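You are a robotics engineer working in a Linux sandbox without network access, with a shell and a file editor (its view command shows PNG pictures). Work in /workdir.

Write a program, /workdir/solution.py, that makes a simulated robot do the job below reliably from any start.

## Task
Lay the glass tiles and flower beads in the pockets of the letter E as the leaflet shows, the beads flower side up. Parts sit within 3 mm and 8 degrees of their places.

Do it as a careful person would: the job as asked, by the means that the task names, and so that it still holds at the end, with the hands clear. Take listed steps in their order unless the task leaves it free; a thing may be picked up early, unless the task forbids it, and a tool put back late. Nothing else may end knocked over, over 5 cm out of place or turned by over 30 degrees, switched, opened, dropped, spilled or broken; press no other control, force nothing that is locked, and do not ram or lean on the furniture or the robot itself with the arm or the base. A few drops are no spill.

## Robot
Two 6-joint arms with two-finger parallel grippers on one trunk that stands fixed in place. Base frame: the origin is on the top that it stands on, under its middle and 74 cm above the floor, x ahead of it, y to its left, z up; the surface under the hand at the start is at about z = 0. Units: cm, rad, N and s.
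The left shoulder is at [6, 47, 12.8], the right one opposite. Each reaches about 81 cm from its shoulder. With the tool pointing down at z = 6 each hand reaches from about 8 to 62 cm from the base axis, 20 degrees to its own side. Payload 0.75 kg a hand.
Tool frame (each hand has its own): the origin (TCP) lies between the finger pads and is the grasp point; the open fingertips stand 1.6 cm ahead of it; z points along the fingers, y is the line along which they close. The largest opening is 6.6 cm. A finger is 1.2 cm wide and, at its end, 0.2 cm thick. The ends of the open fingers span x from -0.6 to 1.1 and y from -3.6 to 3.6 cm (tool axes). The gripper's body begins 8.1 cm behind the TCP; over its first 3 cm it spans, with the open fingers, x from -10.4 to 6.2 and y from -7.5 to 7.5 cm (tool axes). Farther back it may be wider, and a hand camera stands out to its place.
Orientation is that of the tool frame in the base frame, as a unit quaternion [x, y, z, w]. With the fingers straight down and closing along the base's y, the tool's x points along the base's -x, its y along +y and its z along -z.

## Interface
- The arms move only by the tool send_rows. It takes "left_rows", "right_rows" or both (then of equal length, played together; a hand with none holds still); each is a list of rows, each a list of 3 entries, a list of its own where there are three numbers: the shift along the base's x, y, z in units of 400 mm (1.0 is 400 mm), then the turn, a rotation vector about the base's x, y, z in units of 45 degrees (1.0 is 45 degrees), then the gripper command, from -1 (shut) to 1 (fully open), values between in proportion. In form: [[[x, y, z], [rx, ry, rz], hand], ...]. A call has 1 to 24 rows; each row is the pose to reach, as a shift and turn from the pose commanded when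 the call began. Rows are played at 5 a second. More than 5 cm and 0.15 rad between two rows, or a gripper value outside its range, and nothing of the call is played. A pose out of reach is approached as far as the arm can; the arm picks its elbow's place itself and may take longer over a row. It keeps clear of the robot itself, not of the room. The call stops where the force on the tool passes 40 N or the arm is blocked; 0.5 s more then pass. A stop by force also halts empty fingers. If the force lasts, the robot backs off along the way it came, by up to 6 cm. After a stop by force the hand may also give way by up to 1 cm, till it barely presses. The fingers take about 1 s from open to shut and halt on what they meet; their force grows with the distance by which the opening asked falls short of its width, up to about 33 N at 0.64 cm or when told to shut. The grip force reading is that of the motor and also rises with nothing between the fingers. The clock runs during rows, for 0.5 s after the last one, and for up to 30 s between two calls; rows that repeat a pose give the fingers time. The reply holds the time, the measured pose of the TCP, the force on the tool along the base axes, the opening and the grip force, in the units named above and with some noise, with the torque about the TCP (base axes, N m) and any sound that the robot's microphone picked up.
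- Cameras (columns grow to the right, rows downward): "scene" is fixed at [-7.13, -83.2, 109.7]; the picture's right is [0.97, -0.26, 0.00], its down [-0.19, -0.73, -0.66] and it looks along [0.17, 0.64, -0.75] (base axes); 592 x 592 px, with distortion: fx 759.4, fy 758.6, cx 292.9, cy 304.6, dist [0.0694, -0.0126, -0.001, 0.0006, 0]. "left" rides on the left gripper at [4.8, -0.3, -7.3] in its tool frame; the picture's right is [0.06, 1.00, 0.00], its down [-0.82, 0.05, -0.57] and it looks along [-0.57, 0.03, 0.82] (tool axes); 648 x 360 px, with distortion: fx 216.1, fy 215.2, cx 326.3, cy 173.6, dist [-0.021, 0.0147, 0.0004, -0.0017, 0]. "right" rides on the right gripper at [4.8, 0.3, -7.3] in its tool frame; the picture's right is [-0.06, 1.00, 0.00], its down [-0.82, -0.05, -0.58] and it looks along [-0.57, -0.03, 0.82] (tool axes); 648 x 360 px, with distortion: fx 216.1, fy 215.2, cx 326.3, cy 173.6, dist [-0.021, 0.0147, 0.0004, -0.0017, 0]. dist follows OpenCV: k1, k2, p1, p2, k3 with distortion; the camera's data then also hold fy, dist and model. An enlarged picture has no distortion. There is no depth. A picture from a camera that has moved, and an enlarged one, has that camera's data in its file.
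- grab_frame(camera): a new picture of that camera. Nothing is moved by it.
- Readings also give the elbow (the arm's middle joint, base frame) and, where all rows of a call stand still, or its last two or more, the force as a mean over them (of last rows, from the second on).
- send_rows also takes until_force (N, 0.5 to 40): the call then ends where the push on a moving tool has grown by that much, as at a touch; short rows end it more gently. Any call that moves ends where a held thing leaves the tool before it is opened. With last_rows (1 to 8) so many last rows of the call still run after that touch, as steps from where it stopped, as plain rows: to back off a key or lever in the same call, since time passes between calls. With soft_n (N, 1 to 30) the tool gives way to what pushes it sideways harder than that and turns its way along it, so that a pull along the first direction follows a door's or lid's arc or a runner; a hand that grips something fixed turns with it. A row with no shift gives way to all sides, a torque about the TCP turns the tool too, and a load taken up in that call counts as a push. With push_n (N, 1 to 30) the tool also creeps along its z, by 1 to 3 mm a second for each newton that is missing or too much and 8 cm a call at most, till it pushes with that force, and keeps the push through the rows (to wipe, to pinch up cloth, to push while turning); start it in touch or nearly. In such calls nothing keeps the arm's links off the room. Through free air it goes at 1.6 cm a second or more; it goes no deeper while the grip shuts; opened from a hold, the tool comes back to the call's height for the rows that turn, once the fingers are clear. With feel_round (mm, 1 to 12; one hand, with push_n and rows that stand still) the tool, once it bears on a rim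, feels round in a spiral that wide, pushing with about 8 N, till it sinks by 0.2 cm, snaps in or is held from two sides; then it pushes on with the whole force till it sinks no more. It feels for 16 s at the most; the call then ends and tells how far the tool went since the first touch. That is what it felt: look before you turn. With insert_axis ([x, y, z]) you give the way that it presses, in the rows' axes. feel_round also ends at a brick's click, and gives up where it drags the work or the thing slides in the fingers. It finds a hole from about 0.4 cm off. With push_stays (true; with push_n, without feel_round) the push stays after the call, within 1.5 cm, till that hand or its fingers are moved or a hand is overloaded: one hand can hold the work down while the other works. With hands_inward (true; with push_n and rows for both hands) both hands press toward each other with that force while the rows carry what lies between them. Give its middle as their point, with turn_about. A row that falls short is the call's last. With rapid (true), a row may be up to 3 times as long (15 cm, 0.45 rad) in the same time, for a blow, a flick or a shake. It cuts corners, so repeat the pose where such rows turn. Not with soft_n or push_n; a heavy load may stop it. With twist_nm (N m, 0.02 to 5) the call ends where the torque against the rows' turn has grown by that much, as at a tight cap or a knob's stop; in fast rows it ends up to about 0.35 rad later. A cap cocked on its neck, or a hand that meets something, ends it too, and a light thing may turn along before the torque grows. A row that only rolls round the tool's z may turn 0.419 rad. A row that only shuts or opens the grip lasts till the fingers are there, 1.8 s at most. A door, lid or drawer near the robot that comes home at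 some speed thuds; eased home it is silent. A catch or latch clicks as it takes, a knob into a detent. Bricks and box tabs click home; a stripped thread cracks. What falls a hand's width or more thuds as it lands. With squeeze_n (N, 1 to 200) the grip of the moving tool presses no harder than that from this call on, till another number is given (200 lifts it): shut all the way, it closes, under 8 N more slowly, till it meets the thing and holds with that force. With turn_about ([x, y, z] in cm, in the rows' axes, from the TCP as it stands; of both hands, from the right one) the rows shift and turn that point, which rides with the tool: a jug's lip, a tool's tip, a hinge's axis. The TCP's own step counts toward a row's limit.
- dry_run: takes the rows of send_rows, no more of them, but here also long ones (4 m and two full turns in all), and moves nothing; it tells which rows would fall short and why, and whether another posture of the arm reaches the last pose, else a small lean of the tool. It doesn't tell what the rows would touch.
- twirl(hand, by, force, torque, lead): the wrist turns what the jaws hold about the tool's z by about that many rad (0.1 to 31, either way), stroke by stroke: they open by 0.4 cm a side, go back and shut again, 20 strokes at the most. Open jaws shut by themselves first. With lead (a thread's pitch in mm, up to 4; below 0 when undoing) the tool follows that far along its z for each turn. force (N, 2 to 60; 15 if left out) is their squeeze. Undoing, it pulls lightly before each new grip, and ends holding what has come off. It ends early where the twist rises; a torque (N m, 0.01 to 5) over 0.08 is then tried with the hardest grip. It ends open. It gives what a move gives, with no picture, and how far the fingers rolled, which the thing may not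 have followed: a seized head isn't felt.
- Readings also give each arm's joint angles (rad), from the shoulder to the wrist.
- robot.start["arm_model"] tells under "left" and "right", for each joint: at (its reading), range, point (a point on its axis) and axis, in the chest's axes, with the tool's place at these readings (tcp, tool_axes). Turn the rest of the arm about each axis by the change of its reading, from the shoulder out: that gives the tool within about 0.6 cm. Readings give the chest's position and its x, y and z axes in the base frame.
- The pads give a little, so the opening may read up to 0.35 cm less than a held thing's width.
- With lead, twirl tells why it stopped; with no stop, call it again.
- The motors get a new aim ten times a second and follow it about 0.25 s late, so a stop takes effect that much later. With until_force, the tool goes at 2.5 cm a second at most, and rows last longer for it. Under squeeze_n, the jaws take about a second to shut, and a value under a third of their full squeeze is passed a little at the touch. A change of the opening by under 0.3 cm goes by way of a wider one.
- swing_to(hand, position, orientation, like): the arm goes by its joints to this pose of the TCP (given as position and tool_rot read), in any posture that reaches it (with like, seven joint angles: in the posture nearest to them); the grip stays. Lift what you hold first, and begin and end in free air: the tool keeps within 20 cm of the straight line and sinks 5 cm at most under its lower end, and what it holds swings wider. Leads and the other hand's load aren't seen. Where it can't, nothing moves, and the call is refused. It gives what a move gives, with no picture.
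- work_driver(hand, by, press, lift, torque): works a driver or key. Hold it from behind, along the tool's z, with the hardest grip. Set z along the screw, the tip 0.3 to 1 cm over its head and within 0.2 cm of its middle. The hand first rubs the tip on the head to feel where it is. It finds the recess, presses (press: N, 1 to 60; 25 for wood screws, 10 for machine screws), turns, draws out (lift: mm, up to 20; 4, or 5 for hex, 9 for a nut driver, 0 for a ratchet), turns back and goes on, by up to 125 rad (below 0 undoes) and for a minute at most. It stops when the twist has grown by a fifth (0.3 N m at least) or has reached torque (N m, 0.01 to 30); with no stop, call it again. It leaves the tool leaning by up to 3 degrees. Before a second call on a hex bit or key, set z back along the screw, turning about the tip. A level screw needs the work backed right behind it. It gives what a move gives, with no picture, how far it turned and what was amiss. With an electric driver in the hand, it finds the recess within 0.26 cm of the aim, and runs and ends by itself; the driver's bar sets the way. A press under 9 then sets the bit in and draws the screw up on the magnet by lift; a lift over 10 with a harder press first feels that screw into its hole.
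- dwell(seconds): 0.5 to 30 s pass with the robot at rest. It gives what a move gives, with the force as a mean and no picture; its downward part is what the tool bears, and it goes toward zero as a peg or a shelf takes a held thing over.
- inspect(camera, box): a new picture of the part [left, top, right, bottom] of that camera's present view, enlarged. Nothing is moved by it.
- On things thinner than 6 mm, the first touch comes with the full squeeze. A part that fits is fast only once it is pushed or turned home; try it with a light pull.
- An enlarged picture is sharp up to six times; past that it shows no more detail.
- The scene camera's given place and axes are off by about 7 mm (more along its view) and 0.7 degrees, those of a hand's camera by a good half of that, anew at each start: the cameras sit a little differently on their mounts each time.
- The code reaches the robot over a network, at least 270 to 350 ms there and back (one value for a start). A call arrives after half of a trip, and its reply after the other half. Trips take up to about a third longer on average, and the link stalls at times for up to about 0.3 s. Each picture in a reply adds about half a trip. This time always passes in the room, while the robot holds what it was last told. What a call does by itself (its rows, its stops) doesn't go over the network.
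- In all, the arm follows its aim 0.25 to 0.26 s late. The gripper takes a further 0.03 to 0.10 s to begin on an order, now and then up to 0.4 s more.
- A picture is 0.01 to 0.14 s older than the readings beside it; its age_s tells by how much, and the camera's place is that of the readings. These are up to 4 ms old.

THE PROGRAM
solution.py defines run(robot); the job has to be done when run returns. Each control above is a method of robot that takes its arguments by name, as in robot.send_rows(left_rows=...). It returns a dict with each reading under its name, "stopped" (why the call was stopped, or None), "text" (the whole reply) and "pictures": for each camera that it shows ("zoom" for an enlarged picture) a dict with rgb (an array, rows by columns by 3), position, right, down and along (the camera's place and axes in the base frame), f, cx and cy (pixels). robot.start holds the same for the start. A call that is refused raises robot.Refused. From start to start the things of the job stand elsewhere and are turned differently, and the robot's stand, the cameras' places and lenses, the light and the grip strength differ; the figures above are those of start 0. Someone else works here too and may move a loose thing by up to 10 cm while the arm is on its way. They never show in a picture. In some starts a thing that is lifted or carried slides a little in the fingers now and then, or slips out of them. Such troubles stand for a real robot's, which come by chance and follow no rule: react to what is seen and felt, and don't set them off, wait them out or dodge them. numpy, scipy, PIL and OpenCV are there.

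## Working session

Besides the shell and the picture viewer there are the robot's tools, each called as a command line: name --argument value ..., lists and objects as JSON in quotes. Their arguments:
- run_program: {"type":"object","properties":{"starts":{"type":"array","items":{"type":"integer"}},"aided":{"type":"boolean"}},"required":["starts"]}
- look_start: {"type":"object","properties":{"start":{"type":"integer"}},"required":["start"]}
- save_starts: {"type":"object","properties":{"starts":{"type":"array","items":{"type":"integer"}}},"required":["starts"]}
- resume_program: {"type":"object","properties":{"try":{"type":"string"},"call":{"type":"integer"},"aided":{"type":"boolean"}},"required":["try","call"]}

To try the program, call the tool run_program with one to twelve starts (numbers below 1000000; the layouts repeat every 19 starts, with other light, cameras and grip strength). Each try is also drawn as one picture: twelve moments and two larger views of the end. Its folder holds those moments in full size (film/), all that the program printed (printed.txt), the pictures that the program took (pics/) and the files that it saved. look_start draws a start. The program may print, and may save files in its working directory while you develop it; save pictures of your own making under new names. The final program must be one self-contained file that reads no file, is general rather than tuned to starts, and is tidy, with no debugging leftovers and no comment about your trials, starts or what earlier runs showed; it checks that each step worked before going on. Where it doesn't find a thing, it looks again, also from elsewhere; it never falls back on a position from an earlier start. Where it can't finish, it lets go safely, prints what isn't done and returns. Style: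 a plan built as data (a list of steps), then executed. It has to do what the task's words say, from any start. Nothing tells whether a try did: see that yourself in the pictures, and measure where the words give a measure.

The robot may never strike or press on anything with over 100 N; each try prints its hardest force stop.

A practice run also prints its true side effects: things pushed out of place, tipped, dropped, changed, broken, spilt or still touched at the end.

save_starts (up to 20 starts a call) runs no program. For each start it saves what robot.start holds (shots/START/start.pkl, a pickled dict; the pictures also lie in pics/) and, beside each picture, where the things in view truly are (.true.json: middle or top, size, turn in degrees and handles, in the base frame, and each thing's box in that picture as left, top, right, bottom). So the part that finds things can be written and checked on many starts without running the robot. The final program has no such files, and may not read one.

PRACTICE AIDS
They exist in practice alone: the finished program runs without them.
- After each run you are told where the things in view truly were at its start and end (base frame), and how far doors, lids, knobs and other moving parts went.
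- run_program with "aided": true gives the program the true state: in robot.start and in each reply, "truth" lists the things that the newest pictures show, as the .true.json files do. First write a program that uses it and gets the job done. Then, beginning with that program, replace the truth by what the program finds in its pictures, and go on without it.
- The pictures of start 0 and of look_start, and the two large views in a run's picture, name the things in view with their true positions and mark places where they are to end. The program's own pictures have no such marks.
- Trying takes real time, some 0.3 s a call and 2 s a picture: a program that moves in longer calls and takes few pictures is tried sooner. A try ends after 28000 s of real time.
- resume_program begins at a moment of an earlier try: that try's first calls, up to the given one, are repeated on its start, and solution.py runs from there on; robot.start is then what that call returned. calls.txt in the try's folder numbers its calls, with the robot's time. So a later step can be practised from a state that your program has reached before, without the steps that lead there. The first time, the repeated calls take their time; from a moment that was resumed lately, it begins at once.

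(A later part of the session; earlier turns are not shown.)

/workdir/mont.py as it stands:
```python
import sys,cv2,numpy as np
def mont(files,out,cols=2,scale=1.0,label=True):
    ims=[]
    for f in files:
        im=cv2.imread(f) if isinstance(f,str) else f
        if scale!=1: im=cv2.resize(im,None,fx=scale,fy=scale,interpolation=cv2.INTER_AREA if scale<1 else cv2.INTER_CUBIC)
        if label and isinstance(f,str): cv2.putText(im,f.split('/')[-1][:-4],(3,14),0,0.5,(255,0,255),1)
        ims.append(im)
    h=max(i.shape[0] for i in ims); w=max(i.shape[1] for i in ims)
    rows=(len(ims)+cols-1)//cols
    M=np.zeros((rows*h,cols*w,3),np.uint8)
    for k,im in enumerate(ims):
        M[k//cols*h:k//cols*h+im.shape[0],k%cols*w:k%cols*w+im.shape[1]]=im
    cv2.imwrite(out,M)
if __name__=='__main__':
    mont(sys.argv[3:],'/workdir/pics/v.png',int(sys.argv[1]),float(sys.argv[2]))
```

run_program --starts '[1,4,5,9,12,15,17,30]' --aided true

```text
start 1: the program ran to its end; ended at 215 s after 160 calls; force stops 0; side effects: none; picture: runs/007_start1/film.png
truly, at the start (base frame, cm): pocketed ee letter middle [30.4, -3.8, 1.3], turned -86.0 degrees; glass tile middle [30.0, 19.0, 1.0], turned -179.0 degrees; glass tile middle [43.5, 15.8, 0.6], turned -171.0 degrees; glass tile middle [42.7, 21.0, 0.6], turned 161.0 degrees; flower bead middle [5.6, 17.0, 0.6], turned 39.0 degrees; glass tile middle [8.0, 6.5, 0.6], turned 102.0 degrees; glass tile middle [49.6, 25.5, 0.6], turned 119.0 degrees; flower bead middle [18.5, 29.9, 0.6], turned -85.0 degrees; glass tile middle [43.4, 6.6, 0.6], turned 129.0 degrees; glass tile middle [46.3, -28.0, 0.6], turned 85.0 degrees; flower bead middle [12.2, -21.6, 0.6], turned 153.0 degrees; glass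 tile middle [13.2, 3.6, 0.6], turned 52.0 degrees; glass tile middle [45.5, -20.5, 0.6], turned 158.0 degrees; glass tile middle [25.7, 8.5, 1.0], turned 2.0 degrees; glass tile middle [14.6, -7.1, 0.6], turned 78.0 degrees; glass tile middle [20.4, -19.4, 1.0], turned -169.0 degrees
truly, at the end (base frame, cm): pocketed ee letter middle [35.5, -5.3, 1.3], turned -88.0 degrees; glass tile middle [29.7, 19.0, 1.0], turned -179.0 degrees; glass tile middle [43.5, 15.8, 0.6], turned -171.0 degrees; glass tile middle [42.7, 21.0, 0.6], turned 161.0 degrees; flower bead middle [5.6, 17.0, 0.6], turned 39.0 degrees; glass tile middle [8.0, 6.5, 0.6], turned 102.0 degrees; glass tile middle [49.6, 25.5, 0.6], turned 119.0 degrees; flower bead middle [18.1, 29.9, 0.6], turned -85.0 degrees; glass tile middle [43.4, 6.6, 0.6], turned 129.0 degrees; glass tile middle [46.3, -28.0, 0.6], turned 85.0 degrees; flower bead middle [11.9, -21.5, 0.6], turned 153.0 degrees; glass tile middle [13.2, 3.6, 0.6], turned 52.0 degrees; glass tile middle [45.5, -20.5, 0.6], turned 158.0 degrees; glass tile middle [25.6, 8.6, 1.0], turned 2.0 degrees; glass tile middle [14.6, -7.1, 0.6], turned 78.0 degrees; glass tile middle [20.4, -19.6, 1.0], turned -168.0 degrees
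]
  step 0.8 [-0.03 -0.02  0.02] [-2.   15.04 -7.    1.87  3.   -2.  ]
go [-0.14 -0.32 -0.59]
right 0.9622641509433962 [ 0.15 -1.33  9.71] 142 0.4226190476190476 [ 1.69  2.17 -0.4   2.98  0.38 -3.74]
go [ 0.11  0.08 -0.04]
right 0.9622641509433962 [ 0.15 -1.33  9.71] 145 0.4559748427672956 [ 1.77  2.06 -0.11  1.04 -1.27 -2.82]
go [ 0.01 -0.2   0.41]
right 0.8962264150943396 [ 0.15 -1.33  9.72] 107 0.3519736842105263 [ 1.85  1.76  0.1   3.56 -1.78 -4.12]
cal [0. 0. 0. 0. 0. 0.] [0. 0. 0.] [0. 0. 0.] res []
look [0.08 0.22 0.73]
pre [0.17 0.08 0.54]
  step 1.0 [-0.03 -0.06 -0.04] [ 2.    7.96  1.78 -1.62  2.34  0.45]
  step 0.1 [-0.02 -0.13 -0.11] [ 0.19  7.7   2.13 -2.5   0.78 -0.86]
  step -0.1 [-0.06 -0.18 -0.12] [ 0.15  7.93 -7.   -0.33  3.   -2.  ]
  step -0.1 [ 0.04  0.15 -0.06] [-0.86  2.89 -3.43 -2.3   3.   -1.68]
grip 1.92 32.6 [0.08 0.2  0.  ]
held 1.92
over [-0.26  0.08  0.06]
  step 1.1 [0.16 0.17 0.24] [-0.1  15.39  0.66 -1.13 -3.    1.52]
  step 0.8 [0.18 0.23 0.24] [ 2.    5.8   7.   -0.82 -2.39  2.  ]
  step 0.8 [ 0.05 -0.04 -0.06] [ 2.   -9.96  6.11 -0.84  3.    2.  ]
  step 0.8 [0.07 0.07 0.09] [ 2.    4.24 -5.47 -1.22  3.    2.  ]
look [ 0.07 -0.13  0.06]
pre [-0.2   0.18  0.46]
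  step 1.0 [ 0.04 -0.09  0.04] [-0.44  7.96  3.83  0.19 -2.56 -1.51]
  step 0.1 [ 0.09 -0.03  0.09] [ 2.    7.98  7.   -0.14 -3.    2.  ]
  step -0.1 [-0.01  0.12 -0.04] [ 1.64  3.93 -3.73 -1.88  1.87  2.  ]
  step -0.1 [-0.02  0.03 -0.09] [-1.87 -7.99  7.   -2.5   3.    1.55]
grip 1.94 32.9 [-0.04 -0.04 -0.08]
held 1.94
over [-0.09  0.1  -0.22]
  step 1.1 [0.02 0.2  0.19] [-2.   15.38  7.   -0.25 -0.52 -0.76]
  step 0.8 [ 0.01 -0.   -0.03] [-1.57 15.32  5.72 -1.09 -1.2   0.17]
  step 0.8 [ 0.01 -0.01  0.06] [ 2.   15.32 -7.   -1.41  3.    2.  ]
  step 0.8 [ 0.01 -0.01  0.01] [ 2.   15.32 -7.   -1.42  3.    2.  ]
look [-0.19  0.08 -0.2 ]
pre [-0.02 -0.01  0.74]
  step 1.0 [-0.01 -0.06  0.02] [ 1.56  9.44  3.77  0.02 -1.24  0.37]
  step 0.1 [ 0.05 -0.1  -0.1 ] [2.   9.09 3.05 0.04 1.73 2.  ]
  step -0.1 [-0.04 -0.01 -0.04] [ 0.48  9.45 -7.    0.98  3.   -0.13]
  step -0.1 [-0.02  0.04 -0.02] [-2.    8.09 -6.47  1.    3.   -2.  ]
grip 2.08 32.4 [-0.06  0.09  0.  ]
held 2.08
over [ 0.2  -0.04  0.01]
  step 1.1 [0.15 0.17 0.18] [ 2.   14.44  7.    2.5  -3.    2.  ]
  step 0.8 [-0.01  0.01  0.03] [ 1.59 10.56  7.    2.5  -3.    1.69]
  step 0.8 [-0.06  0.   -0.04] [-2.   15.25 -7.    0.97  3.   -1.93]
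  step 0.8 [-0.04  0.04 -0.12] [-2.   13.06 -7.    0.97  3.   -2.  ]

start 4: the program ran to its end; ended at 223 s after 160 calls; force stops 0; side effects: none; picture: runs/007_start4/film.png
truly, at the start (base frame, cm): pocketed ee letter middle [30.7, -1.6, 1.3], turned -93.0 degrees; glass tile middle [15.7, 8.4, 0.6], turned 178.0 degrees; glass tile middle [23.8, 37.2, 0.6], turned 87.0 degrees; glass tile middle [39.7, 16.0, 0.6], turned 177.0 degrees; flower bead middle [23.8, 15.0, 1.0], turned 142.0 degrees; glass tile middle [33.1, 36.2, 0.6], turned -65.0 degrees; glass tile middle [19.3, 26.9, 1.0], turned 122.0 degrees; flower bead middle [38.3, 23.9, 0.6], turned 169.0 degrees; glass tile middle [32.5, 16.7, 1.0], turned -47.0 degrees; glass tile middle [30.5, -15.7, 1.0], turned -20.0 degrees; flower bead middle [15.3, -36.9, 0.6], turned -178.0 degrees; glass tile middle [32.7, -37.1, 0.6], turned 66.0 degrees; glass tile middle [11.1, -30.2, 0.6], turned 146.0 degrees; glass tile middle [15.2, 0.4, 0.6], turned -57.0 degrees; glass tile middle [42.1, -30.6, 0.6], turned -96.0 degrees; glass tile middle [4.9, -13.3, 0.6], turned 143.0 degrees
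truly, at the end (base frame, cm): pocketed ee letter middle [30.7, -1.6, 1.3], turned -93.0 degrees; glass tile middle [15.7, 8.2, 0.6], turned 173.0 degrees; glass tile middle [23.8, 37.2, 0.6], turned 87.0 degrees; glass tile middle [39.7, 16.0, 0.6], turned 177.0 degrees; flower bead middle [23.8, 14.6, 1.0], turned 142.0 degrees; glass tile middle [33.1, 36.2, 0.6], turned -65.0 degrees; glass tile middle [19.5, 26.3, 1.0], turned 122.0 degrees; flower bead middle [38.3, 23.9, 0.6], turned 169.0 degrees; glass tile middle [32.9, 16.2, 1.0], turned -47.0 degrees; glass tile middle [30.5, -15.9, 1.0], turned -20.0 degrees; flower bead middle [15.3, -36.9, 0.6], turned -178.0 degrees; glass tile middle [32.8, -36.9, 0.6], turned 66.0 degrees; glass tile middle [11.1, -30.2, 0.6], turned 146.0 degrees; glass tile middle [15.2, 0.4, 0.6], turned -57.0 degrees; glass tile middle [42.1, -30.6, 0.6], turned -96.0 degrees; glass tile middle [4.9, -13.3, 0.6], turned 143.0 degrees
ght 0.9811320754716981 [ 0.14 -1.44  9.77] 394 1.0 [-0.93 -0.03 -0.25  1.67  0.69  3.09]
go [-0.01  0.03 -0.27]
right 0.8773584905660378 [ 0.14 -1.44  9.78] 273 1.0 [-1.   -0.22 -0.17  1.42  0.59  3.2 ]
go [-0.01 -0.19  0.31]
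right 0.8301886792452831 [ 0.15 -1.44  9.77] 348 1.0 [-0.77 -0.15 -0.26  1.84  1.02  3.21]
cal [-14.38  -2.67  -2.42  15.79  30.45  35.32] [-0.1   0.03 -0.02] [-5.35 -1.49  0.21] res [ 0.08 -0.06  0.01 -0.12 -0.08 -0.05  0.03 -0.76  0.05  0.23  0.03 -0.19 -0.14  0.41 -0.19  0.45  0.1   0.03]
look [-0.07  0.1   0.22]
pre [0.1  0.2  0.73]
  step 1.0 [ 0.03 -0.08 -0.04] [ 0.83 12.16  4.4  -0.9  -1.09  1.64]
  step 0.1 [-0.   -0.14 -0.15] [ 2.   11.6  -7.   -1.05  2.03  2.  ]
  step -0.1 [-0.01 -0.11  0.  ] [ 2.   12.15 -7.   -1.12  3.    2.  ]
  step -0.1 [-0.01  0.1  -0.05] [ 0.7   9.11 -4.54 -1.12  3.    0.66]
grip 2.1 21.7 [ 0.02  0.15 -0.03]
held 2.1
over [0.03 0.26 0.35]
  step 1.1 [0.16 0.09 0.32] [ 0.17 15.4   7.    2.07 -3.   -2.  ]
  step 0.8 [ 0.07 -0.09  0.01] [ 2.   15.34  6.28  1.21 -3.    2.  ]
  step 0.8 [ 0.06 -0.1  -0.15] [ 2.   14.95 -7.    0.93  3.    2.  ]
  step 0.8 [-0.04 -0.04  0.01] [ 0.92 15.35 -7.    2.5   3.    1.63]
look [-0.14 -0.1  -0.04]
pre [0.11 0.3  1.  ]
  step 1.0 [ 0.06 -0.05 -0.12] [ 2.    9.82  5.63 -2.5  -0.08  2.  ]
  step 0.1 [ 0.03 -0.09 -0.16] [ 2.    9.55 -7.   -0.26  0.55  2.  ]
  step -0.1 [ 0.08 -0.04  0.01] [ 2.   11.99 -6.89 -2.5  -1.42  2.  ]
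  step -0.1 [-0.04  0.11  0.01] [-0.05  5.84 -5.17 -2.43  3.   -0.19]
grip 2.1 22.1 [-0.03  0.16  0.09]
held 2.1
over [0.05 0.14 0.49]
  step 1.1 [0.13 0.12 0.25] [ 0.08 15.41  7.   -0.03 -2.89 -0.76]
  step 0.8 [ 0.06 -0.05 -0.01] [ 2.   14.14  7.    1.17 -3.    2.  ]
  step 0.8 [ 0.03 -0.08 -0.04] [ 2.   15.34 -7.    0.92  3.    2.  ]
  step 0.8 [0.1  0.07 0.01] [ 2.   11.51 -0.45  0.9   0.31  2.  ]
look [0.17 0.45 0.22]
pre [ 0.14 -0.07  0.58]
  step 1.0 [-0.03  0.12 -0.  ] [-2.    8.76  6.77 -0.17 -2.08  2.  ]
  step 0.1 [-0.01  0.1  -0.  ] [-2.    8.67  7.   -0.1  -2.6  -1.91]
  step -0.1 [-0.05 -0.04  0.03] [-1.35  8.74 -6.32 -0.28 -1.45  2.  ]
  step -0.1 [-0.02 -0.04  0.06] [ 2.    8.75 -7.   -0.39 -2.54  2.  ]
grip 2.1 21.8 [0.02 0.04 0.01]
held 2.18
over [0.02 0.1  0.23]
  step 1.1 [ 0.2  -0.21 -0.17] [ 2.   15.02  1.56 -1.41  0.96 -2.  ]
  step 0.8 [ 0.19 -0.2  -0.17] [ 2.   15.27 -7.   -2.09  3.    2.  ]
  step 0.8 [ 0.06  0.03 -0.04] [ 2.   12.84 -3.98 -2.12  2.41  2.  ]
  step 0.8 [0.05 0.15 0.17] [ 1.37 10.92  1.04 -2.13 -0.7   1.45]

start 5: the program ran to its end; ended at 208 s after 150 calls; force stops 0; side effects: none; picture: runs/007_start5/film.png
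truly, at the start (base frame, cm): pocketed ee letter middle [26.8, -0.2, 1.3], turned -88.0 degrees; glass tile middle [36.9, 11.9, 0.6], turned 97.0 degrees; glass tile middle [7.5, 30.1, 0.6], turned 149.0 degrees; glass tile middle [5.5, 7.4, 0.6], turned -5.0 degrees; flower bead middle [21.5, 36.7, 0.6], turned -137.0 degrees; glass tile middle [28.2, 21.3, 1.0], turned -29.0 degrees; glass tile middle [11.6, -1.3, 0.6], turned -151.0 degrees; flower bead middle [23.4, 16.1, 1.0], turned 79.0 degrees; glass tile middle [31.6, 35.4, 0.6], turned 172.0 degrees; glass tile middle [5.3, -28.4, 0.6], turned 33.0 degrees; flower bead middle [38.0, -22.7, 0.6], turned -123.0 degrees; glass tile middle [24.3, -34.7, 0.6], turned 160.0 degrees; glass tile middle [34.9, -13.2, 0.6], turned 44.0 degrees; glass tile middle [6.0, -23.6, 0.6], turned 144.0 degrees; glass tile middle [24.5, -15.8, 1.0], turned 152.0 degrees; glass tile middle [7.2, -33.2, 0.6], turned 69.0 degrees
truly, at the end (base frame, cm): pocketed ee letter middle [26.8, -0.2, 1.3], turned -88.0 degrees; glass tile middle [36.9, 11.9, 0.6], turned 97.0 degrees; glass tile middle [7.5, 30.1, 0.6], turned 149.0 degrees; glass tile middle [5.5, 7.4, 0.6], turned -5.0 degrees; flower bead middle [21.5, 36.7, 0.6], turned -137.0 degrees; glass tile middle [28.3, 21.4, 1.0], turned -28.0 degrees; glass tile middle [11.6, -1.3, 0.6], turned -151.0 degrees; flower bead middle [16.9, 16.9, 1.0], turned 87.0 degrees; glass tile middle [31.7, 35.5, 0.6], turned 172.0 degrees; glass tile middle [5.3, -28.4, 0.6], turned 33.0 degrees; flower bead middle [38.0, -22.7, 0.6], turned -123.0 degrees; glass tile middle [24.4, -34.7, 0.6], turned 160.0 degrees; glass tile middle [34.9, -13.2, 0.6], turned 44.0 degrees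; glass tile middle [6.0, -23.6, 0.6], turned 144.0 degrees; glass tile middle [24.5, -15.8, 1.0], turned 153.0 degrees; glass tile middle [7.2, -33.2, 0.6], turned 69.0 degrees
ight 0.9716981132075472 [ 0.37 -1.9   9.54] 353 1.0 [ 0.76 -0.51 -0.12 -0.81 -0.89  0.61]
go [ 0.09  0.05 -0.27]
right 0.9905660377358491 [ 0.37 -1.9   9.54] 309 1.0 [ 0.28 -0.5  -0.16 -0.83 -0.99  0.51]
go [ 0.11 -0.07  0.47]
right 0.8018867924528302 [ 0.38 -1.9   9.54] 334 1.0 [ 1.04 -0.11 -0.1  -0.84 -0.76  0.58]
cal [  9.78  -3.8    2.67  -7.06 -18.85  24.11] [0.01 0.07 0.02] [-2.11 -0.79  0.07] res [-0.21 -0.19 -0.27 -0.17 -0.17  0.03  0.13  0.01  0.3  -0.03 -0.48 -0.04 -0.26  0.61  0.06 -0.29  0.18  0.02]
look [0.04 0.24 0.75]
pre [0.2  0.17 0.49]
  step 1.0 [-0.06 -0.15  0.06] [ 0.47  6.6   5.02 -0.17 -3.    2.  ]
  step 0.1 [ 0.07 -0.06  0.03] [ 2.    5.61  7.   -0.43 -3.    2.  ]
  step -0.1 [-0.08 -0.04 -0.04] [ 2.    6.62 -7.   -2.5  -0.12  2.  ]
  step -0.1 [-0.02 -0.01 -0.01] [-2.    6.64 -7.   -0.05  2.57 -2.  ]
grip 2.07 33.3 [ 0.05  0.01 -0.01]
held 2.07
over [-0.04  0.13 -0.21]
  step 1.1 [ 0.2  -0.11  0.07] [ 2.   14.9   6.62  2.28 -3.    0.3 ]
  step 0.8 [ 0.28  0.05 -0.05] [ 2.   12.48 -4.38  1.45  3.    2.  ]
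  step 0.8 [ 0.12 -0.06  0.02] [ 2.    5.45 -3.71  2.5  -1.4   2.  ]
  step 0.8 [ 0.01 -0.01  0.06] [ 2.   -2.44  7.    2.48 -3.    2.  ]
look [-0.03 -0.03 -0.05]
pre [0.05 0.1  0.4 ]
  step 1.0 [-0.13 -0.02  0.04] [-2.    6.6   3.73  0.73 -3.   -2.  ]
  step 0.1 [ 0.   -0.13 -0.1 ] [1.33 4.91 4.15 2.5  0.28 0.52]
  step -0.1 [ 0.04 -0.12 -0.08] [ 2.    3.08 -6.83  2.5   3.    2.  ]
  step -0.1 [0.14 0.07 0.03] [ 2.    1.62 -5.31  2.32  3.    2.  ]
grip 2.07 33.4 [0.12 0.09 0.05]
held 2.07
over [ 0.12 -0.11 -0.17]
  step 1.1 [0.26 0.17 0.17] [ 2.   13.96  0.95  2.5   0.42 -0.05]
  step 0.8 [0.07 0.2  0.22] [ 2.    6.63  7.    1.56 -3.    0.18]
  step 0.8 [ 0.    0.05 -0.  ] [-2.    0.12  7.    1.5  -1.39 -2.  ]
  step 0.8 [-0.02 -0.02 -0.07] [-2.   -5.99  3.86  2.42  3.   -2.  ]
look [-0.07 -0.16 -0.22]
pre [0.25 0.05 0.67]
  step 1.0 [ 0.03 -0.15 -0.03] [ 2.   10.89  1.2  -0.2   0.64  2.  ]
  step 0.1 [-0.03  0.   -0.17] [ 0.86  8.06 -7.    0.6   2.38  0.59]
  step -0.1 [-0.01  0.02 -0.02] [-2.    1.74  5.66  2.5  -0.37 -2.  ]
  step -0.1 [-0.01  0.03 -0.02] [-2.    9.92 -7.    2.46  3.   -2.  ]
grip 2.07 32.6 [-0.    0.05 -0.01]
held 2.07
over [-0.   -0.18  0.26]
  step 1.1 [0.16 0.17 0.2 ] [ 2.   14.88  0.79  2.5  -3.   -1.75]
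  step 0.8 [0.2  0.21 0.18] [ 2.    5.27  7.    2.49 -1.1   0.13]
  step 0.8 [-0.   -0.02 -0.05] [ 2.   -7.08  2.8   1.88  3.    2.  ]
  step 0.8 [-0.02 -0.05 -0.03] [ 0.37  2.49 -6.63  2.5   0.32 -1.39]

start 9: the program ran to its end; ended at 224 s after 150 calls; force stops 0; side effects: none; picture: runs/007_start9/film.png
truly, at the start (base frame, cm): pocketed ee letter middle [26.6, -3.9, 1.3], turned -87.0 degrees; glass tile middle [22.7, 20.4, 1.0], turned -34.0 degrees; glass tile middle [21.1, 10.2, 1.0], turned 119.0 degrees; glass tile middle [28.0, 11.3, 1.0], turned -150.0 degrees; flower bead middle [36.3, 31.1, 0.6], turned -102.0 degrees; glass tile middle [10.1, -6.2, 0.6], turned -33.0 degrees; glass tile middle [36.6, 8.5, 0.6], turned -173.0 degrees; flower bead middle [14.2, 32.5, 0.6], turned -96.0 degrees; glass tile middle [16.2, 22.4, 1.0], turned 137.0 degrees; glass tile middle [34.7, -30.1, 0.6], turned 100.0 degrees; flower bead middle [33.5, -40.3, 0.6], turned 88.0 degrees; glass tile middle [16.5, -28.4, 1.0], turned -168.0 degrees; glass tile middle [1.9, -29.1, 0.6], turned -67.0 degrees; glass tile middle [8.4, -14.9, 0.6], turned 47.0 degrees; glass tile middle [2.3, -13.0, 0.6], turned -105.0 degrees; glass tile middle [27.5, -26.7, 1.0], turned 95.0 degrees
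truly, at the end (base frame, cm): pocketed ee letter middle [26.6, -3.9, 1.3], turned -87.0 degrees; glass tile middle [22.7, 20.4, 1.0], turned -34.0 degrees; glass tile middle [21.2, 10.1, 1.0], turned 120.0 degrees; glass tile middle [27.0, 19.6, 1.0], turned -140.0 degrees; flower bead middle [36.3, 31.1, 0.6], turned -102.0 degrees; glass tile middle [10.1, -6.2, 0.6], turned -33.0 degrees; glass tile middle [36.6, 8.5, 0.6], turned -173.0 degrees; flower bead middle [14.2, 32.5, 0.6], turned -96.0 degrees; glass tile middle [15.9, 22.2, 1.0], turned 137.0 degrees; glass tile middle [35.2, -30.1, 0.6], turned 93.0 degrees; flower bead middle [33.6, -40.2, 0.6], turned 88.0 degrees; glass tile middle [15.9, -28.5, 1.0], turned -169.0 degrees; glass tile middle [1.9, -29.1, 0.6], turned -67.0 degrees; glass tile middle [8.4, -14.9, 0.6], turned 47.0 degrees; glass tile middle [2.3, -13.0, 0.6], turned -105.0 degrees; glass tile middle [27.1, -26.6, 1.0], turned 95.0 degrees
62 [ 0.27 -1.53  9.89] 357 1.0 [-0.59 -0.37 -0.41  0.72  0.59  2.22]
go [ 0.29  0.02 -0.2 ]
right 0.9905660377358491 [ 0.26 -1.54  9.91] 293 1.0 [-0.66 -0.35 -0.36  0.72  0.51  2.27]
go [ 0.21 -0.16  0.44]
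right 0.7924528301886793 [ 0.26 -1.53  9.88] 342 0.9855907780979827 [-0.29 -0.44 -0.45  0.69  0.66  2.3 ]
cal [-9.96 -0.38 -7.62  5.55 20.27 25.55] [-0.04 -0.03 -0.03] [-0.6   1.53  0.23] res [-0.17 -0.14  0.07  0.02  0.05 -0.04  0.31 -0.12  0.4   0.09  0.3  -0.05  0.29 -0.26 -0.62  0.47  0.06  0.11]
look [-0.09  0.39  0.49]
pre [-0.01  0.08  0.48]
  step 1.0 [ 0.08 -0.04  0.07] [ 0.64  8.65  7.   -0.84 -1.41  1.83]
  step 0.1 [ 0.09 -0.04  0.04] [ 2.    8.49  7.   -1.03 -3.    2.  ]
  step -0.1 [-0.02 -0.06 -0.07] [ 2.    7.85 -7.   -0.96  3.    2.  ]
  step -0.1 [-0.04  0.05  0.01] [ 0.31  7.35 -7.   -1.57  2.02  0.73]
grip 2.01 32.2 [-0.06  0.08  0.05]
held 2.01
over [ 0.21 -0.05  0.13]
  step 1.1 [ 0.21 -0.09  0.07] [ 2.   15.26  7.   -2.46 -3.    2.  ]
  step 0.8 [ 0.13 -0.   -0.12] [ 2.   12.21 -5.66 -1.21  3.    2.  ]
  step 0.8 [-0.01  0.02 -0.08] [ 2.    9.14 -7.   -2.39  3.    0.56]
  step 0.8 [-0.03  0.03  0.07] [-2.    7.13 -4.7  -1.57  0.83 -2.  ]
look [ 0.56 -0.04  0.2 ]
pre [0.15 0.33 0.31]
  step 1.0 [-0.05 -0.08  0.1 ] [-1.79  6.49  4.12 -1.86 -3.    0.76]
  step 0.1 [-0.03 -0.07 -0.13] [ 2.    2.91  4.47 -2.5   0.25  2.  ]
  step -0.1 [-0.06 -0.04 -0.02] [ 1.53  6.5  -7.   -2.5   3.    2.  ]
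  step -0.1 [-0.05 -0.01 -0.02] [-1.77  6.51 -7.   -2.5   3.    0.63]
grip 2.09 32.1 [-0.1   0.08  0.02]
held 2.09
over [-0.15 -0.18 -0.37]
  step 1.1 [0.18 0.22 0.22] [-0.16 14.25  2.57 -0.53  2.38 -1.76]
  step 0.8 [0.17 0.22 0.27] [ 2.    8.02  7.   -2.5  -3.    2.  ]
  step 0.8 [0.06 0.03 0.06] [ 2.   -0.54  7.   -1.09 -3.    2.  ]
  step 0.8 [0.05 0.01 0.05] [ 2.   -1.34  7.   -1.11 -2.73  2.  ]
look [-0.16  0.1  -0.12]
pre [-0.06  0.25  0.45]
  step 1.0 [0.11 0.   0.06] [-0.73  9.02  7.    0.48 -0.76 -2.  ]
  step 0.1 [ 0.04 -0.02 -0.01] [ 2.    9.    6.    0.65 -0.37  1.47]
  step -0.1 [ 0.09  0.03 -0.01] [ 2.    7.88 -6.01 -0.47  3.    2.  ]
  step -0.1 [0.07 0.02 0.02] [ 2.    4.13 -5.59 -0.19  3.    2.  ]
grip 2.09 32.2 [0.03 0.11 0.04]
held 2.09
over [0.11 0.31 0.35]
  step 1.1 [ 0.21 -0.21 -0.19] [ 2.   15.03  0.87 -0.74 -0.23 -2.  ]
  step 0.8 [ 0.19 -0.23 -0.04] [ 2.   15.22 -7.   -1.13  3.    2.  ]
  step 0.8 [ 0.06 -0.02 -0.08] [ 2.   14.27 -7.   -1.18  3.    2.  ]
  step 0.8 [ 0.03 -0.    0.01] [ 2.   13.66 -7.   -1.2   3.    2.  ]

start 12: the program ran to its end; ended at 231 s after 160 calls; force stops 0; side effects: none; picture: runs/007_start12/film.png
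truly, at the start (base frame, cm): pocketed ee letter middle [35.7, 0.7, 1.3], turned -87.0 degrees; glass tile middle [11.0, 5.2, 0.6], turned 80.0 degrees; glass tile middle [16.0, 27.9, 0.6], turned 100.0 degrees; glass tile middle [27.8, 19.0, 1.0], turned 73.0 degrees; flower bead middle [30.8, 14.1, 1.0], turned 144.0 degrees; glass tile middle [44.4, 20.2, 0.6], turned -23.0 degrees; glass tile middle [13.7, 15.7, 0.6], turned 84.0 degrees; flower bead middle [36.0, 34.6, 0.6], turned 7.0 degrees; glass tile middle [46.1, 34.0, 0.6], turned -145.0 degrees; glass tile middle [40.9, -18.8, 1.0], turned 174.0 degrees; flower bead middle [21.1, -7.2, 0.6], turned 165.0 degrees; glass tile middle [25.0, -32.9, 0.6], turned 52.0 degrees; glass tile middle [10.8, -14.6, 0.6], turned 65.0 degrees; glass tile middle [28.3, -16.2, 1.0], turned 133.0 degrees; glass tile middle [50.9, -17.6, 0.6], turned -1.0 degrees; glass tile middle [19.8, -19.8, 0.6], turned 77.0 degrees
truly, at the end (base frame, cm): pocketed ee letter middle [35.7, 0.7, 1.3], turned -87.0 degrees; glass tile middle [11.0, 5.2, 0.6], turned 80.0 degrees; glass tile middle [16.0, 27.9, 0.6], turned 100.0 degrees; glass tile middle [27.9, 19.2, 1.0], turned 73.0 degrees; flower bead middle [30.8, 14.3, 1.0], turned 144.0 degrees; glass tile middle [44.4, 20.2, 0.6], turned -23.0 degrees; glass tile middle [13.6, 15.9, 0.6], turned 85.0 degrees; flower bead middle [36.0, 34.6, 0.6], turned 7.0 degrees; glass tile middle [46.1, 34.0, 0.6], turned -145.0 degrees; glass tile middle [40.8, -19.0, 1.0], turned 174.0 degrees; flower bead middle [21.1, -7.2, 0.6], turned 165.0 degrees; glass tile middle [25.0, -32.9, 0.6], turned 52.0 degrees; glass tile middle [10.8, -14.6, 0.6], turned 65.0 degrees; glass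 tile middle [28.1, -16.2, 1.0], turned 133.0 degrees; glass tile middle [50.9, -17.6, 0.6], turned -1.0 degrees; glass tile middle [19.5, -19.7, 0.6], turned 77.0 degrees
 -0.28]
right 0.9622641509433962 [ 0.15 -1.57  9.68] 354 1.0 [ 1.04 -0.17 -0.01 -2.31 -1.46 -1.17]
go [ 0.24 -0.23 -0.36]
right 0.9811320754716981 [ 0.16 -1.57  9.68] 288 1.0 [ 0.92  0.05 -0.23 -2.55 -1.34 -1.42]
go [ 0.13 -0.01  0.48]
right 1.0 [ 0.15 -1.57  9.67] 309 1.0 [ 1.11  0.08 -0.01 -2.01 -1.33 -1.2 ]
cal [ 21.87  -5.35   8.74 -21.05 -38.3    2.07] [0.03 0.01 0.04] [-2.57 -7.22 -0.  ] res [-0.74 -0.27  0.85 -0.46 -0.27 -0.11 -0.6   0.25 -0.92 -0.23 -0.98 -0.09  0.28  1.33  0.32 -0.72  0.16  0.05]
look [-0.14  0.15 -0.29]
pre [-0.21  0.04 -0.3 ]
  step 1.0 [-0.14  0.1   0.12] [-2.   13.39  4.12  2.16 -2.56 -2.  ]
  step 0.1 [ 0.05 -0.07 -0.03] [-0.59 13.26 -7.    2.5  -1.68 -0.91]
  step -0.1 [ 0.08 -0.06 -0.01] [ 2.    3.94  7.    2.5  -3.    2.  ]
  step -0.1 [ 0.03 -0.06 -0.01] [ 2.    9.98 -6.66  2.5   1.78  1.59]
grip 2.08 32.8 [ 0.06 -0.02  0.01]
held 2.08
over [-0.06  0.22  0.69]
  step 1.1 [ 0.23 -0.21  0.08] [ 2.   15.68  7.   -1.21 -3.   -2.  ]
  step 0.8 [ 0.22 -0.23 -0.02] [ 2.   15.67 -7.   -2.12  3.    2.  ]
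  step 0.8 [ 0.02  0.08 -0.11] [ 1.57 11.52 -2.98 -2.18  3.    1.59]
  step 0.8 [0.1  0.18 0.17] [-2.    9.71  1.6  -0.76  1.55 -2.  ]
look [ 0.03  0.12 -0.27]
pre [-0.03 -0.04  0.38]
  step 1.0 [0.02 0.02 0.23] [-1.97 11.41  6.73 -0.57 -3.    0.16]
  step 0.1 [ 0.02 -0.    0.08] [ 2.   11.41  7.    0.64 -3.   -0.72]
  step -0.1 [ 0.04  0.11 -0.09] [ 1.4   6.25 -2.38 -0.44  2.63 -0.53]
  step -0.1 [0.05 0.18 0.06] [-2.    2.79 -3.74 -1.94  3.   -2.  ]
grip 2.08 33.0 [0.1  0.21 0.09]
held 2.08
over [0.45 0.32 0.65]
  step 1.1 [-0.06 -0.05 -0.12] [ 1.35  7.76 -0.1  -0.28  2.1   0.17]
  step 0.8 [0.02 0.09 0.17] [-2.   15.75 -7.   -1.55  3.   -1.85]
  step 0.8 [-0.04  0.01 -0.1 ] [-2.    5.16  4.64  0.16 -0.33 -0.75]
  step 0.8 [-0.03  0.01 -0.1 ] [-2.   12.9  -7.    0.12  3.   -1.29]
look [ 0.26  0.22 -0.09]
pre [-0.08  0.08  0.57]
  step 1.0 [-0.03 -0.07  0.01] [-1.56  9.13  4.68 -2.5  -2.84  2.  ]
  step 0.1 [-0.04 -0.08  0.05] [-1.9   9.12  5.32  0.55 -3.    0.02]
  step -0.1 [-0.05 -0.07 -0.02] [-2.    9.13 -7.    0.9   1.42 -1.26]
  step -0.1 [0.01 0.05 0.03] [-2.    7.84 -3.83  0.91 -0.45 -2.  ]
grip 2.08 33.3 [0.06 0.02 0.07]
held 2.08
over [-0.03 -0.03 -0.28]
  step 1.1 [0.12 0.22 0.26] [-2.   15.8   2.08  0.67  1.56 -2.  ]
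  step 0.8 [0.2  0.3  0.29] [-1.83  8.48  7.   -0.44 -2.87 -1.56]
  step 0.8 [-0.03 -0.04  0.06] [-2.   -8.82  6.14 -0.52  1.15 -1.73]
  step 0.8 [-0.03 -0.05  0.01] [-2.   -1.1   5.02 -0.24 -3.   -2.  ]

start 15: the program ran to its end; ended at 221 s after 150 calls; force stops 0; side effects: none; picture: runs/007_start15/film.png
truly, at the start (base frame, cm): pocketed ee letter middle [35.0, 0.0, 1.3], turned -90.0 degrees; glass tile middle [50.7, 21.1, 0.6], turned -110.0 degrees; glass tile middle [17.0, 14.7, 0.6], turned -77.0 degrees; glass tile middle [37.0, 33.7, 0.6], turned 98.0 degrees; flower bead middle [40.3, 16.1, 1.0], turned -45.0 degrees; glass tile middle [45.8, 10.3, 0.6], turned -142.0 degrees; glass tile middle [45.7, -11.7, 0.6], turned 69.0 degrees; flower bead middle [29.0, 19.7, 1.0], turned 144.0 degrees; glass tile middle [34.3, 16.2, 1.0], turned -71.0 degrees; glass tile middle [20.2, 3.9, 0.6], turned -171.0 degrees; flower bead middle [25.5, -9.4, 0.6], turned -81.0 degrees; glass tile middle [16.1, -3.6, 0.6], turned -97.0 degrees; glass tile middle [39.2, -39.3, 0.6], turned -98.0 degrees; glass tile middle [17.0, -19.9, 0.6], turned -23.0 degrees; glass tile middle [38.7, 9.1, 0.6], turned 83.0 degrees; glass tile middle [19.0, -27.4, 0.6], turned -23.0 degrees
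truly, at the end (base frame, cm): pocketed ee letter middle [35.0, 0.0, 1.3], turned -90.0 degrees; glass tile middle [50.7, 21.1, 0.6], turned -110.0 degrees; glass tile middle [17.0, 14.7, 0.6], turned -77.0 degrees; glass tile middle [41.1, 37.3, 0.6], turned 99.0 degrees; flower bead middle [40.2, 16.1, 1.0], turned -46.0 degrees; glass tile middle [45.8, 10.3, 0.6], turned -142.0 degrees; glass tile middle [45.7, -11.7, 0.6], turned 69.0 degrees; flower bead middle [29.0, 19.7, 1.0], turned 144.0 degrees; glass tile middle [34.2, 16.3, 1.0], turned -71.0 degrees; glass tile middle [20.2, 3.9, 0.6], turned -171.0 degrees; flower bead middle [25.5, -9.4, 0.6], turned -81.0 degrees; glass tile middle [16.1, -3.6, 0.6], turned -97.0 degrees; glass tile middle [39.1, -39.7, 0.6], turned -98.0 degrees; glass tile middle [16.5, -19.8, 0.6], turned -23.0 degrees; glass tile middle [38.7, 9.1, 0.6], turned 83.0 degrees; glass tile middle [18.5, -27.3, 0.6], turned -22.0 degrees
 [ 0.96 -0.36  0.27 -4.99  0.37  3.15]
go [-0.06 -0.09 -0.2 ]
right 0.9622641509433962 [-0.11 -1.2   9.46] 315 0.9077809798270894 [ 0.94 -0.47  0.1  -4.6   0.54  2.29]
go [-0.12 -0.27  0.32]
right 0.8207547169811321 [-0.1  -1.18  9.41] 308 0.9967637540453075 [ 0.9  -0.15  0.24 -5.08 -0.04  2.72]
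cal [ 38.22  -0.69  -2.79 -67.46 -34.59  88.29] [-0.05  0.02 -0.01] [10.03 -0.19  0.62] res [ 0.08 -0.22  0.51 -0.51  0.45  0.17 -0.23  0.51 -0.82 -0.18  0.    0.02  0.65  0.5   0.29 -0.37  0.23  0.21]
look [0.13 0.39 0.74]
pre [0.2  0.01 0.44]
  step 1.0 [-0.06  0.04  0.  ] [ 0.07 10.09  6.03  2.5  -3.   -2.  ]
  step 0.1 [-0.12  0.04  0.07] [-2.   10.08  5.12  2.27 -3.   -2.  ]
  step -0.1 [-0.22 -0.09 -0.12] [-2.   10.04 -7.    2.5   3.   -2.  ]
  step -0.1 [ 0.08 -0.01  0.  ] [ 2.   10.13 -7.    1.61  3.    2.  ]
grip 2.07 27.3 [ 0.08  0.03 -0.  ]
held 2.07
over [ 0.22 -0.01  0.52]
  step 1.1 [ 0.11 -0.17 -0.03] [ 2.   15.25  3.41 -1.01 -2.4   0.94]
  step 0.8 [-0.04 -0.12 -0.15] [ 2.   15.22 -7.   -2.17  3.    2.  ]
  step 0.8 [-0.07  0.08 -0.03] [-0.73 15.21 -7.   -0.69  3.   -1.03]
  step 0.8 [-0.05  0.13 -0.  ] [-2.   12.2  -3.74 -0.8   3.   -2.  ]
look [ 0.46  0.08 -0.18]
pre [0.18 0.11 0.69]
  step 1.0 [-0.18 -0.06 -0.04] [-0.17  8.64  4.01 -2.5  -2.53 -2.  ]
  step 0.1 [-0.16 -0.13 -0.06] [-2.    8.62  1.22 -2.02 -0.46 -2.  ]
  step -0.1 [-0.12 -0.28 -0.26] [-2.    4.11 -7.   -1.34  2.93 -2.  ]
  step -0.1 [ 0.04 -0.01 -0.11] [-0.72  4.95 -7.   -2.5   3.   -1.8 ]
grip 2.11 27.1 [ 0.03 -0.   -0.07]
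held 2.11
over [ 0.01  0.21 -0.03]
  step 1.1 [-0.05  0.12 -0.  ] [-2.   12.22  7.   -0.47 -3.   -1.13]
  step 0.8 [-0.01  0.03  0.02] [-2.    9.8   7.   -0.61 -3.   -1.88]
  step 0.8 [-0.03 -0.01 -0.23] [-2.   10.75 -5.57 -1.48  2.65 -1.37]
  step 0.8 [-0.02 -0.03 -0.12] [-2.    7.86 -6.14  0.01  2.01 -2.  ]
look [0.24 0.58 0.05]
pre [0.02 0.04 0.42]
  step 1.0 [-0.15 -0.14  0.05] [-2.    6.9   1.93 -0.74 -3.    2.  ]
  step 0.1 [-0.25 -0.2  -0.14] [-2.    6.87 -0.35 -1.71 -1.62  1.52]
  step -0.1 [-0.21 -0.25 -0.18] [-2.    6.56 -7.   -2.5   3.    0.12]
  step -0.1 [ 0.08  0.04 -0.09] [-2.    2.38 -5.02 -1.88  3.   -0.37]
grip 2.11 26.7 [ 0.1   0.01 -0.09]
held 2.11
over [0.2  0.15 0.03]
  step 1.1 [ 0.03 -0.06 -0.15] [ 2.   15.32  0.32 -0.09  3.    0.99]
  step 0.8 [-0.06 -0.04 -0.05] [ 1.38 15.31 -7.   -0.79  3.    2.  ]
  step 0.8 [-0.04  0.01 -0.04] [-2.   15.33 -7.   -1.    3.   -2.  ]
  step 0.8 [-0.04  0.01 -0.05] [-2.   10.46  1.08 -0.98 -0.14 -2.  ]

start 17: the program ran to its end; ended at 236 s after 160 calls; force stops 0; side effects: none; picture: runs/007_start17/film.png
truly, at the start (base frame, cm): pocketed ee letter middle [30.8, -1.6, 1.3], turned 90.0 degrees; glass tile middle [11.5, -1.2, 0.6], turned -36.0 degrees; glass tile middle [10.3, 5.3, 0.6], turned 129.0 degrees; glass tile middle [9.9, 17.6, 0.6], turned 38.0 degrees; flower bead middle [24.3, 31.7, 0.6], turned -79.0 degrees; glass tile middle [12.8, 35.8, 0.6], turned 148.0 degrees; glass tile middle [9.0, 27.1, 0.6], turned 144.0 degrees; flower bead middle [39.9, 19.6, 0.6], turned -88.0 degrees; glass tile middle [24.5, 36.2, 0.6], turned -118.0 degrees; glass tile middle [13.9, -7.7, 0.6], turned -29.0 degrees; flower bead middle [37.2, -23.0, 0.6], turned 15.0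 degrees; glass tile middle [26.7, 15.5, 1.0], turned -168.0 degrees; glass tile middle [36.5, -34.0, 0.6], turned 39.0 degrees; glass tile middle [21.4, -19.4, 1.0], turned 28.0 degrees; glass tile middle [38.4, 12.0, 0.6], turned 72.0 degrees; glass tile middle [3.3, -25.0, 0.6], turned 143.0 degrees
truly, at the end (base frame, cm): pocketed ee letter middle [30.8, -1.6, 1.3], turned 90.0 degrees; glass tile middle [11.5, -1.2, 0.6], turned -36.0 degrees; glass tile middle [10.3, 5.3, 0.6], turned 129.0 degrees; glass tile middle [9.9, 17.6, 0.6], turned 38.0 degrees; flower bead middle [24.3, 31.8, 0.6], turned -79.0 degrees; glass tile middle [12.8, 35.8, 0.6], turned 148.0 degrees; glass tile middle [9.0, 27.1, 0.6], turned 144.0 degrees; flower bead middle [39.9, 19.6, 0.6], turned -88.0 degrees; glass tile middle [24.5, 36.2, 0.6], turned -118.0 degrees; glass tile middle [13.9, -7.7, 0.6], turned -29.0 degrees; flower bead middle [37.1, -22.8, 0.6], turned 15.0 degrees; glass tile middle [26.7, 15.6, 1.0], turned -168.0 degrees; glass tile middle [36.6, -34.0, 0.6], turned 39.0 degrees; glass tile middle [21.3, -19.6, 1.0], turned 28.0 degrees; glass tile middle [38.1, 11.9, 0.6], turned 72.0 degrees; glass tile middle [3.3, -25.0, 0.6], turned 143.0 degrees
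 383 0.9948051948051948 [ 0.67 -0.27 -0.06 -2.93  1.38  0.51]
go [ 0.1   0.02 -0.12]
right 0.9716981132075472 [ 0.42 -1.09  9.78] 294 1.0 [ 0.69 -0.55 -0.03 -2.66  1.53  0.99]
go [ 0.   -0.18  0.13]
right 0.46226415094339623 [ 1.03 -1.45 11.58] 348 0.9830508474576272 [ 0.5   0.21 -0.06 -3.12  1.21  0.81]
cal [-23.34  -6.71   3.88  50.32  10.59 -21.35] [-0.01  0.01  0.01] [-5.2  -2.92 -0.18] res [ 0.17 -0.   -0.14  0.06 -0.08 -0.1   0.18  0.59  0.48 -0.37  0.58 -0.02  0.48 -0.36 -0.29 -0.13  0.53 -0.03]
look [-0.14  0.27  0.3 ]
pre [-0.01  0.03  0.51]
  step 1.0 [0.07 0.11 0.21] [-2.   12.06  7.   -2.22 -3.    1.53]
  step 0.1 [-0.05  0.01  0.02] [-1.19 12.01  3.56 -2.5   0.12  2.  ]
  step -0.1 [-0.03 -0.07 -0.13] [-1.62 10.08 -7.   -0.83  3.   -1.82]
  step -0.1 [-0.04 -0.05 -0.05] [ 2.    9.22 -7.    0.1   3.    1.27]
grip 1.98 33.4 [-0.02 -0.01 -0.03]
held 1.98
over [0.21 0.35 0.69]
  step 1.1 [-0.   -0.08 -0.05] [ 2.   15.25  5.43 -2.5  -3.    2.  ]
  step 0.8 [ 0.01 -0.06 -0.02] [ 1.99 15.26 -7.   -0.14  2.32  0.82]
  step 0.8 [ 0.03 -0.05 -0.02] [ 2.   15.27 -7.    1.72  3.    0.36]
  step 0.8 [0.05 0.   0.  ] [ 2.   14.26 -4.85  1.69  1.84 -0.77]
look [0.39 0.24 0.08]
pre [0.09 0.07 0.69]
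  step 1.0 [-0.1   0.06  0.06] [ 1.   10.15  3.98 -2.5  -3.    2.  ]
  step 0.1 [-0.14  0.02 -0.13] [-2.    8.77  2.89 -2.5  -0.72 -1.99]
  step -0.1 [-0.14 -0.03 -0.19] [-2.    7.83 -7.   -2.5   3.    0.1 ]
  step -0.1 [-0.03  0.01 -0.03] [-2.    6.23 -7.    0.15  3.   -2.  ]
grip 2.08 33.6 [ 0.02 -0.   -0.01]
held 2.08
over [ 0.19 -0.03  0.37]
  step 1.1 [ 0.17 -0.06  0.04] [ 2.   14.5   7.    1.49 -3.    1.19]
  step 0.8 [ 0.06 -0.05 -0.08] [ 2.   14.2  -7.    2.5   3.   -1.56]
  step 0.8 [ 0.05 -0.04 -0.07] [ 2.   13.56 -7.    2.5   3.   -0.55]
  step 0.8 [0.02 0.06 0.04] [ 1.7  11.55 -2.81  2.46  0.81 -0.7 ]
look [ 0.09 -0.32 -0.4 ]
pre [0.25 0.15 0.53]
  step 1.0 [-0.02 -0.    0.02] [-0.14  9.68  6.92  0.17 -3.    0.44]
  step 0.1 [-0.05 -0.07  0.02] [-2.    9.66  4.36  0.15 -3.   -0.28]
  step -0.1 [-0.08 -0.15 -0.18] [-2.    5.84 -7.    1.66  1.71 -2.  ]
  step -0.1 [0.05 0.02 0.  ] [ 2.    6.37 -7.    0.23  3.    2.  ]
grip 2.08 33.4 [-0.02  0.11  0.01]
held 2.08
over [0.27 0.29 0.31]
  step 1.1 [-0.02 -0.1  -0.09] [ 2.   14.86  1.81 -2.5  -0.94  0.68]
  step 0.8 [-0.16 -0.09 -0.08] [ 0.68 15.29 -7.   -2.5   1.16 -0.79]
  step 0.8 [-0.1  -0.01 -0.  ] [-2.   15.32 -7.   -2.4   2.17 -2.  ]
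  step 0.8 [-0.06  0.09 -0.02] [-2.   10.88 -0.64 -1.02 -2.36 -2.  ]

start 30: the program ran to its end; ended at 231 s after 160 calls; force stops 0; side effects: none; picture: runs/007_start30/film.png
truly, at the start (base frame, cm): pocketed ee letter middle [30.0, 0.0, 1.3], turned -90.0 degrees; glass tile middle [2.6, 17.1, 0.6], turned 73.0 degrees; glass tile middle [9.0, 26.3, 0.6], turned 136.0 degrees; glass tile middle [20.8, 27.1, 1.0], turned 138.0 degrees; flower bead middle [12.6, -8.0, 0.6], turned -169.0 degrees; glass tile middle [18.1, 35.5, 0.6], turned -62.0 degrees; glass tile middle [13.0, 34.0, 0.6], turned 145.0 degrees; flower bead middle [24.6, 34.8, 0.6], turned 154.0 degrees; glass tile middle [43.4, 17.2, 0.6], turned 19.0 degrees; glass tile middle [13.1, 17.1, 0.6], turned -165.0 degrees; flower bead middle [33.8, -24.0, 1.0], turned 48.0 degrees; glass tile middle [32.2, -34.0, 0.6], turned 59.0 degrees; glass tile middle [44.5, -15.5, 0.6], turned 0.0 degrees; glass tile middle [12.6, -0.4, 0.6], turned 26.0 degrees; glass tile middle [18.4, -32.2, 0.6], turned 4.0 degrees; glass tile middle [27.1, -33.7, 0.6], turned -125.0 degrees
truly, at the end (base frame, cm): pocketed ee letter middle [30.0, 0.0, 1.3], turned -90.0 degrees; glass tile middle [2.6, 17.1, 0.6], turned 73.0 degrees; glass tile middle [9.0, 26.3, 0.6], turned 136.0 degrees; glass tile middle [21.2, 27.7, 1.0], turned 137.0 degrees; flower bead middle [12.6, -8.0, 0.6], turned -169.0 degrees; glass tile middle [18.1, 35.5, 0.6], turned -62.0 degrees; glass tile middle [13.0, 34.0, 0.6], turned 145.0 degrees; flower bead middle [24.6, 34.8, 0.6], turned 154.0 degrees; glass tile middle [43.4, 17.2, 0.6], turned 19.0 degrees; glass tile middle [13.3, 17.2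, 0.6], turned -165.0 degrees; flower bead middle [33.7, -24.1, 1.0], turned 48.0 degrees; glass tile middle [32.1, -34.0, 0.6], turned 59.0 degrees; glass tile middle [44.5, -15.5, 0.6], turned 0.0 degrees; glass tile middle [12.6, -0.4, 0.6], turned 26.0 degrees; glass tile middle [18.4, -32.2, 0.6], turned 4.0 degrees; glass tile middle [27.1, -33.6, 0.6], turned -125.0 degrees
 -1.9  10.2 ] 330 1.0 [ 1.12  0.11 -0.66 -1.37 -1.76 -2.64]
go [ 0.1  -0.1  -0.34]
right 0.9905660377358491 [ 0.02 -1.91 10.2 ] 331 1.0 [ 1.14  0.24 -0.81 -1.37 -2.15 -2.85]
go [-0.03 -0.11  0.4 ]
right 0.5660377358490566 [-0.24 -1.43  8.97] 307 0.9903225806451613 [ 1.1   0.27 -0.64 -1.52 -1.43 -2.69]
cal [ 19.12  -7.37   9.66 -12.16 -40.57 -28.2 ] [0.05 0.08 0.05] [-4.34  0.68 -0.34] res [-0.92  0.17  0.15 -0.41 -0.36 -0.11 -0.28 -0.33 -0.3   0.32 -1.42 -0.24 -0.15  1.27  0.44 -1.14  0.24 -0.06]
look [-0.04  0.22  0.44]
pre [0.1  0.19 0.65]
  step 1.0 [-0.07 -0.   -0.03] [-2.   10.8   4.72 -2.5  -1.47 -1.61]
  step 0.1 [-0.01 -0.03 -0.05] [-2.   10.81 -7.   -1.93 -0.81 -1.94]
  step -0.1 [-0.01 -0.05 -0.01] [ 2.    4.87  7.   -2.5  -3.    2.  ]
  step -0.1 [ 0.06  0.02 -0.02] [ 2.   10.04 -6.4  -2.5   3.    2.  ]
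grip 1.99 27.1 [ 0.09  0.06 -0.05]
held 1.99
over [0.06 0.18 0.32]
  step 1.1 [ 0.08 -0.17  0.05] [ 2.   14.49  2.53 -2.5  -2.89 -1.37]
  step 0.8 [ 0.1  -0.12 -0.08] [ 2.   12.77 -7.   -0.07  0.39 -0.11]
  step 0.8 [ 0.1  -0.07 -0.03] [ 2.   10.53 -6.84  0.03  2.45  2.  ]
  step 0.8 [-0.04  0.03 -0.02] [ 1.15  9.67 -6.99  0.    3.    1.17]
look [0.16 0.39 0.04]
pre [ 0.12 -0.03  0.46]
  step 1.0 [ 0.05 -0.09 -0.02] [ 2.    8.35  7.    2.5  -2.64  2.  ]
  step 0.1 [ 0.01 -0.01  0.06] [ 1.76  8.77  7.    2.04 -3.    2.  ]
  step -0.1 [ 0.04  0.04 -0.01] [-2.    7.42 -5.01  2.18  2.43 -2.  ]
  step -0.1 [ 0.   -0.04 -0.05] [-1.56 -6.91  4.26  2.17  3.   -1.48]
grip 2.09 27.5 [ 0.   -0.09 -0.05]
held 2.09
over [0.12 0.11 0.1 ]
  step 1.1 [ 0.06 -0.05  0.05] [ 2.   14.51  5.48  2.5  -2.25  2.  ]
  step 0.8 [ 0.05 -0.02 -0.05] [ 2.   12.46 -5.35  2.5   1.71  0.87]
  step 0.8 [0.09 0.02 0.1 ] [ 2.   11.66 -3.49  2.5   0.63  2.  ]
  step 0.8 [ 0.05 -0.03 -0.03] [ 2.    3.48  6.08  0.72 -1.79  2.  ]
look [0.28 0.09 0.06]
pre [0.26 0.11 0.4 ]
  step 1.0 [ 0.01 -0.1  -0.01] [ 2.    7.47  5.7   2.5  -2.68  0.41]
  step 0.1 [-0.06 -0.08  0.02] [ 2.    7.45  5.04  1.85 -3.    2.  ]
  step -0.1 [-0.06 -0.01 -0.08] [ 1.01  5.87 -7.    0.59  2.23  2.  ]
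  step -0.1 [ 0.06  0.06 -0.02] [-2.    3.09 -6.09  0.57  3.   -2.  ]
grip 2.09 26.8 [ 0.09  0.08 -0.  ]
held 2.09
over [ 0.18  0.05 -0.13]
  step 1.1 [ 0.1  -0.06  0.2 ] [ 2.   14.52  6.31  1.53 -3.   -0.09]
  step 0.8 [ 0.13 -0.02  0.07] [ 2.   14.53 -6.33  2.5   2.37  1.39]
  step 0.8 [-0.04 -0.01 -0.01] [ 1.49  6.96  3.9   2.46 -0.27 -1.14]
  step 0.8 [-0.02  0.03 -0.  ] [-1.9  13.23 -4.93  0.52  1.32 -1.88]
```

```bash
cd /workdir; grep -h -E "stopped|^held [01]\.[0-4]|^grip [01]\.[0-4]" runs/007_*/printed.txt | cut -c1-200; cat > dev/v1.py <<'EOF'
import pickle,sys,glob,cv2,numpy as np
sys.path.insert(0,'/workdir')
from mont import mont
L=[e for r in sorted(glob.glob('runs/007_*')) for e in pickle.load(open(r+'/log.pkl','rb'))]
tag=sys.argv[1]; sel=[e for e in L if e['tag']==tag]; print(len(sel))
mont([e['rgb'][:330,170:480,::-1].copy() for e in sel[::2]],'pics/v.png',6,0.8)
EOF
python3 dev/v1.py low
```

```text
grip 0.0 21.4 [ 0.01  0.03 -0.04]
held 0.0
grip 0.0 25.0 [-0.03  0.01 -0.09]
held 0.0
grip 0.0 24.9 [ 0.06 -0.13  0.07]
held 0.0
45
```

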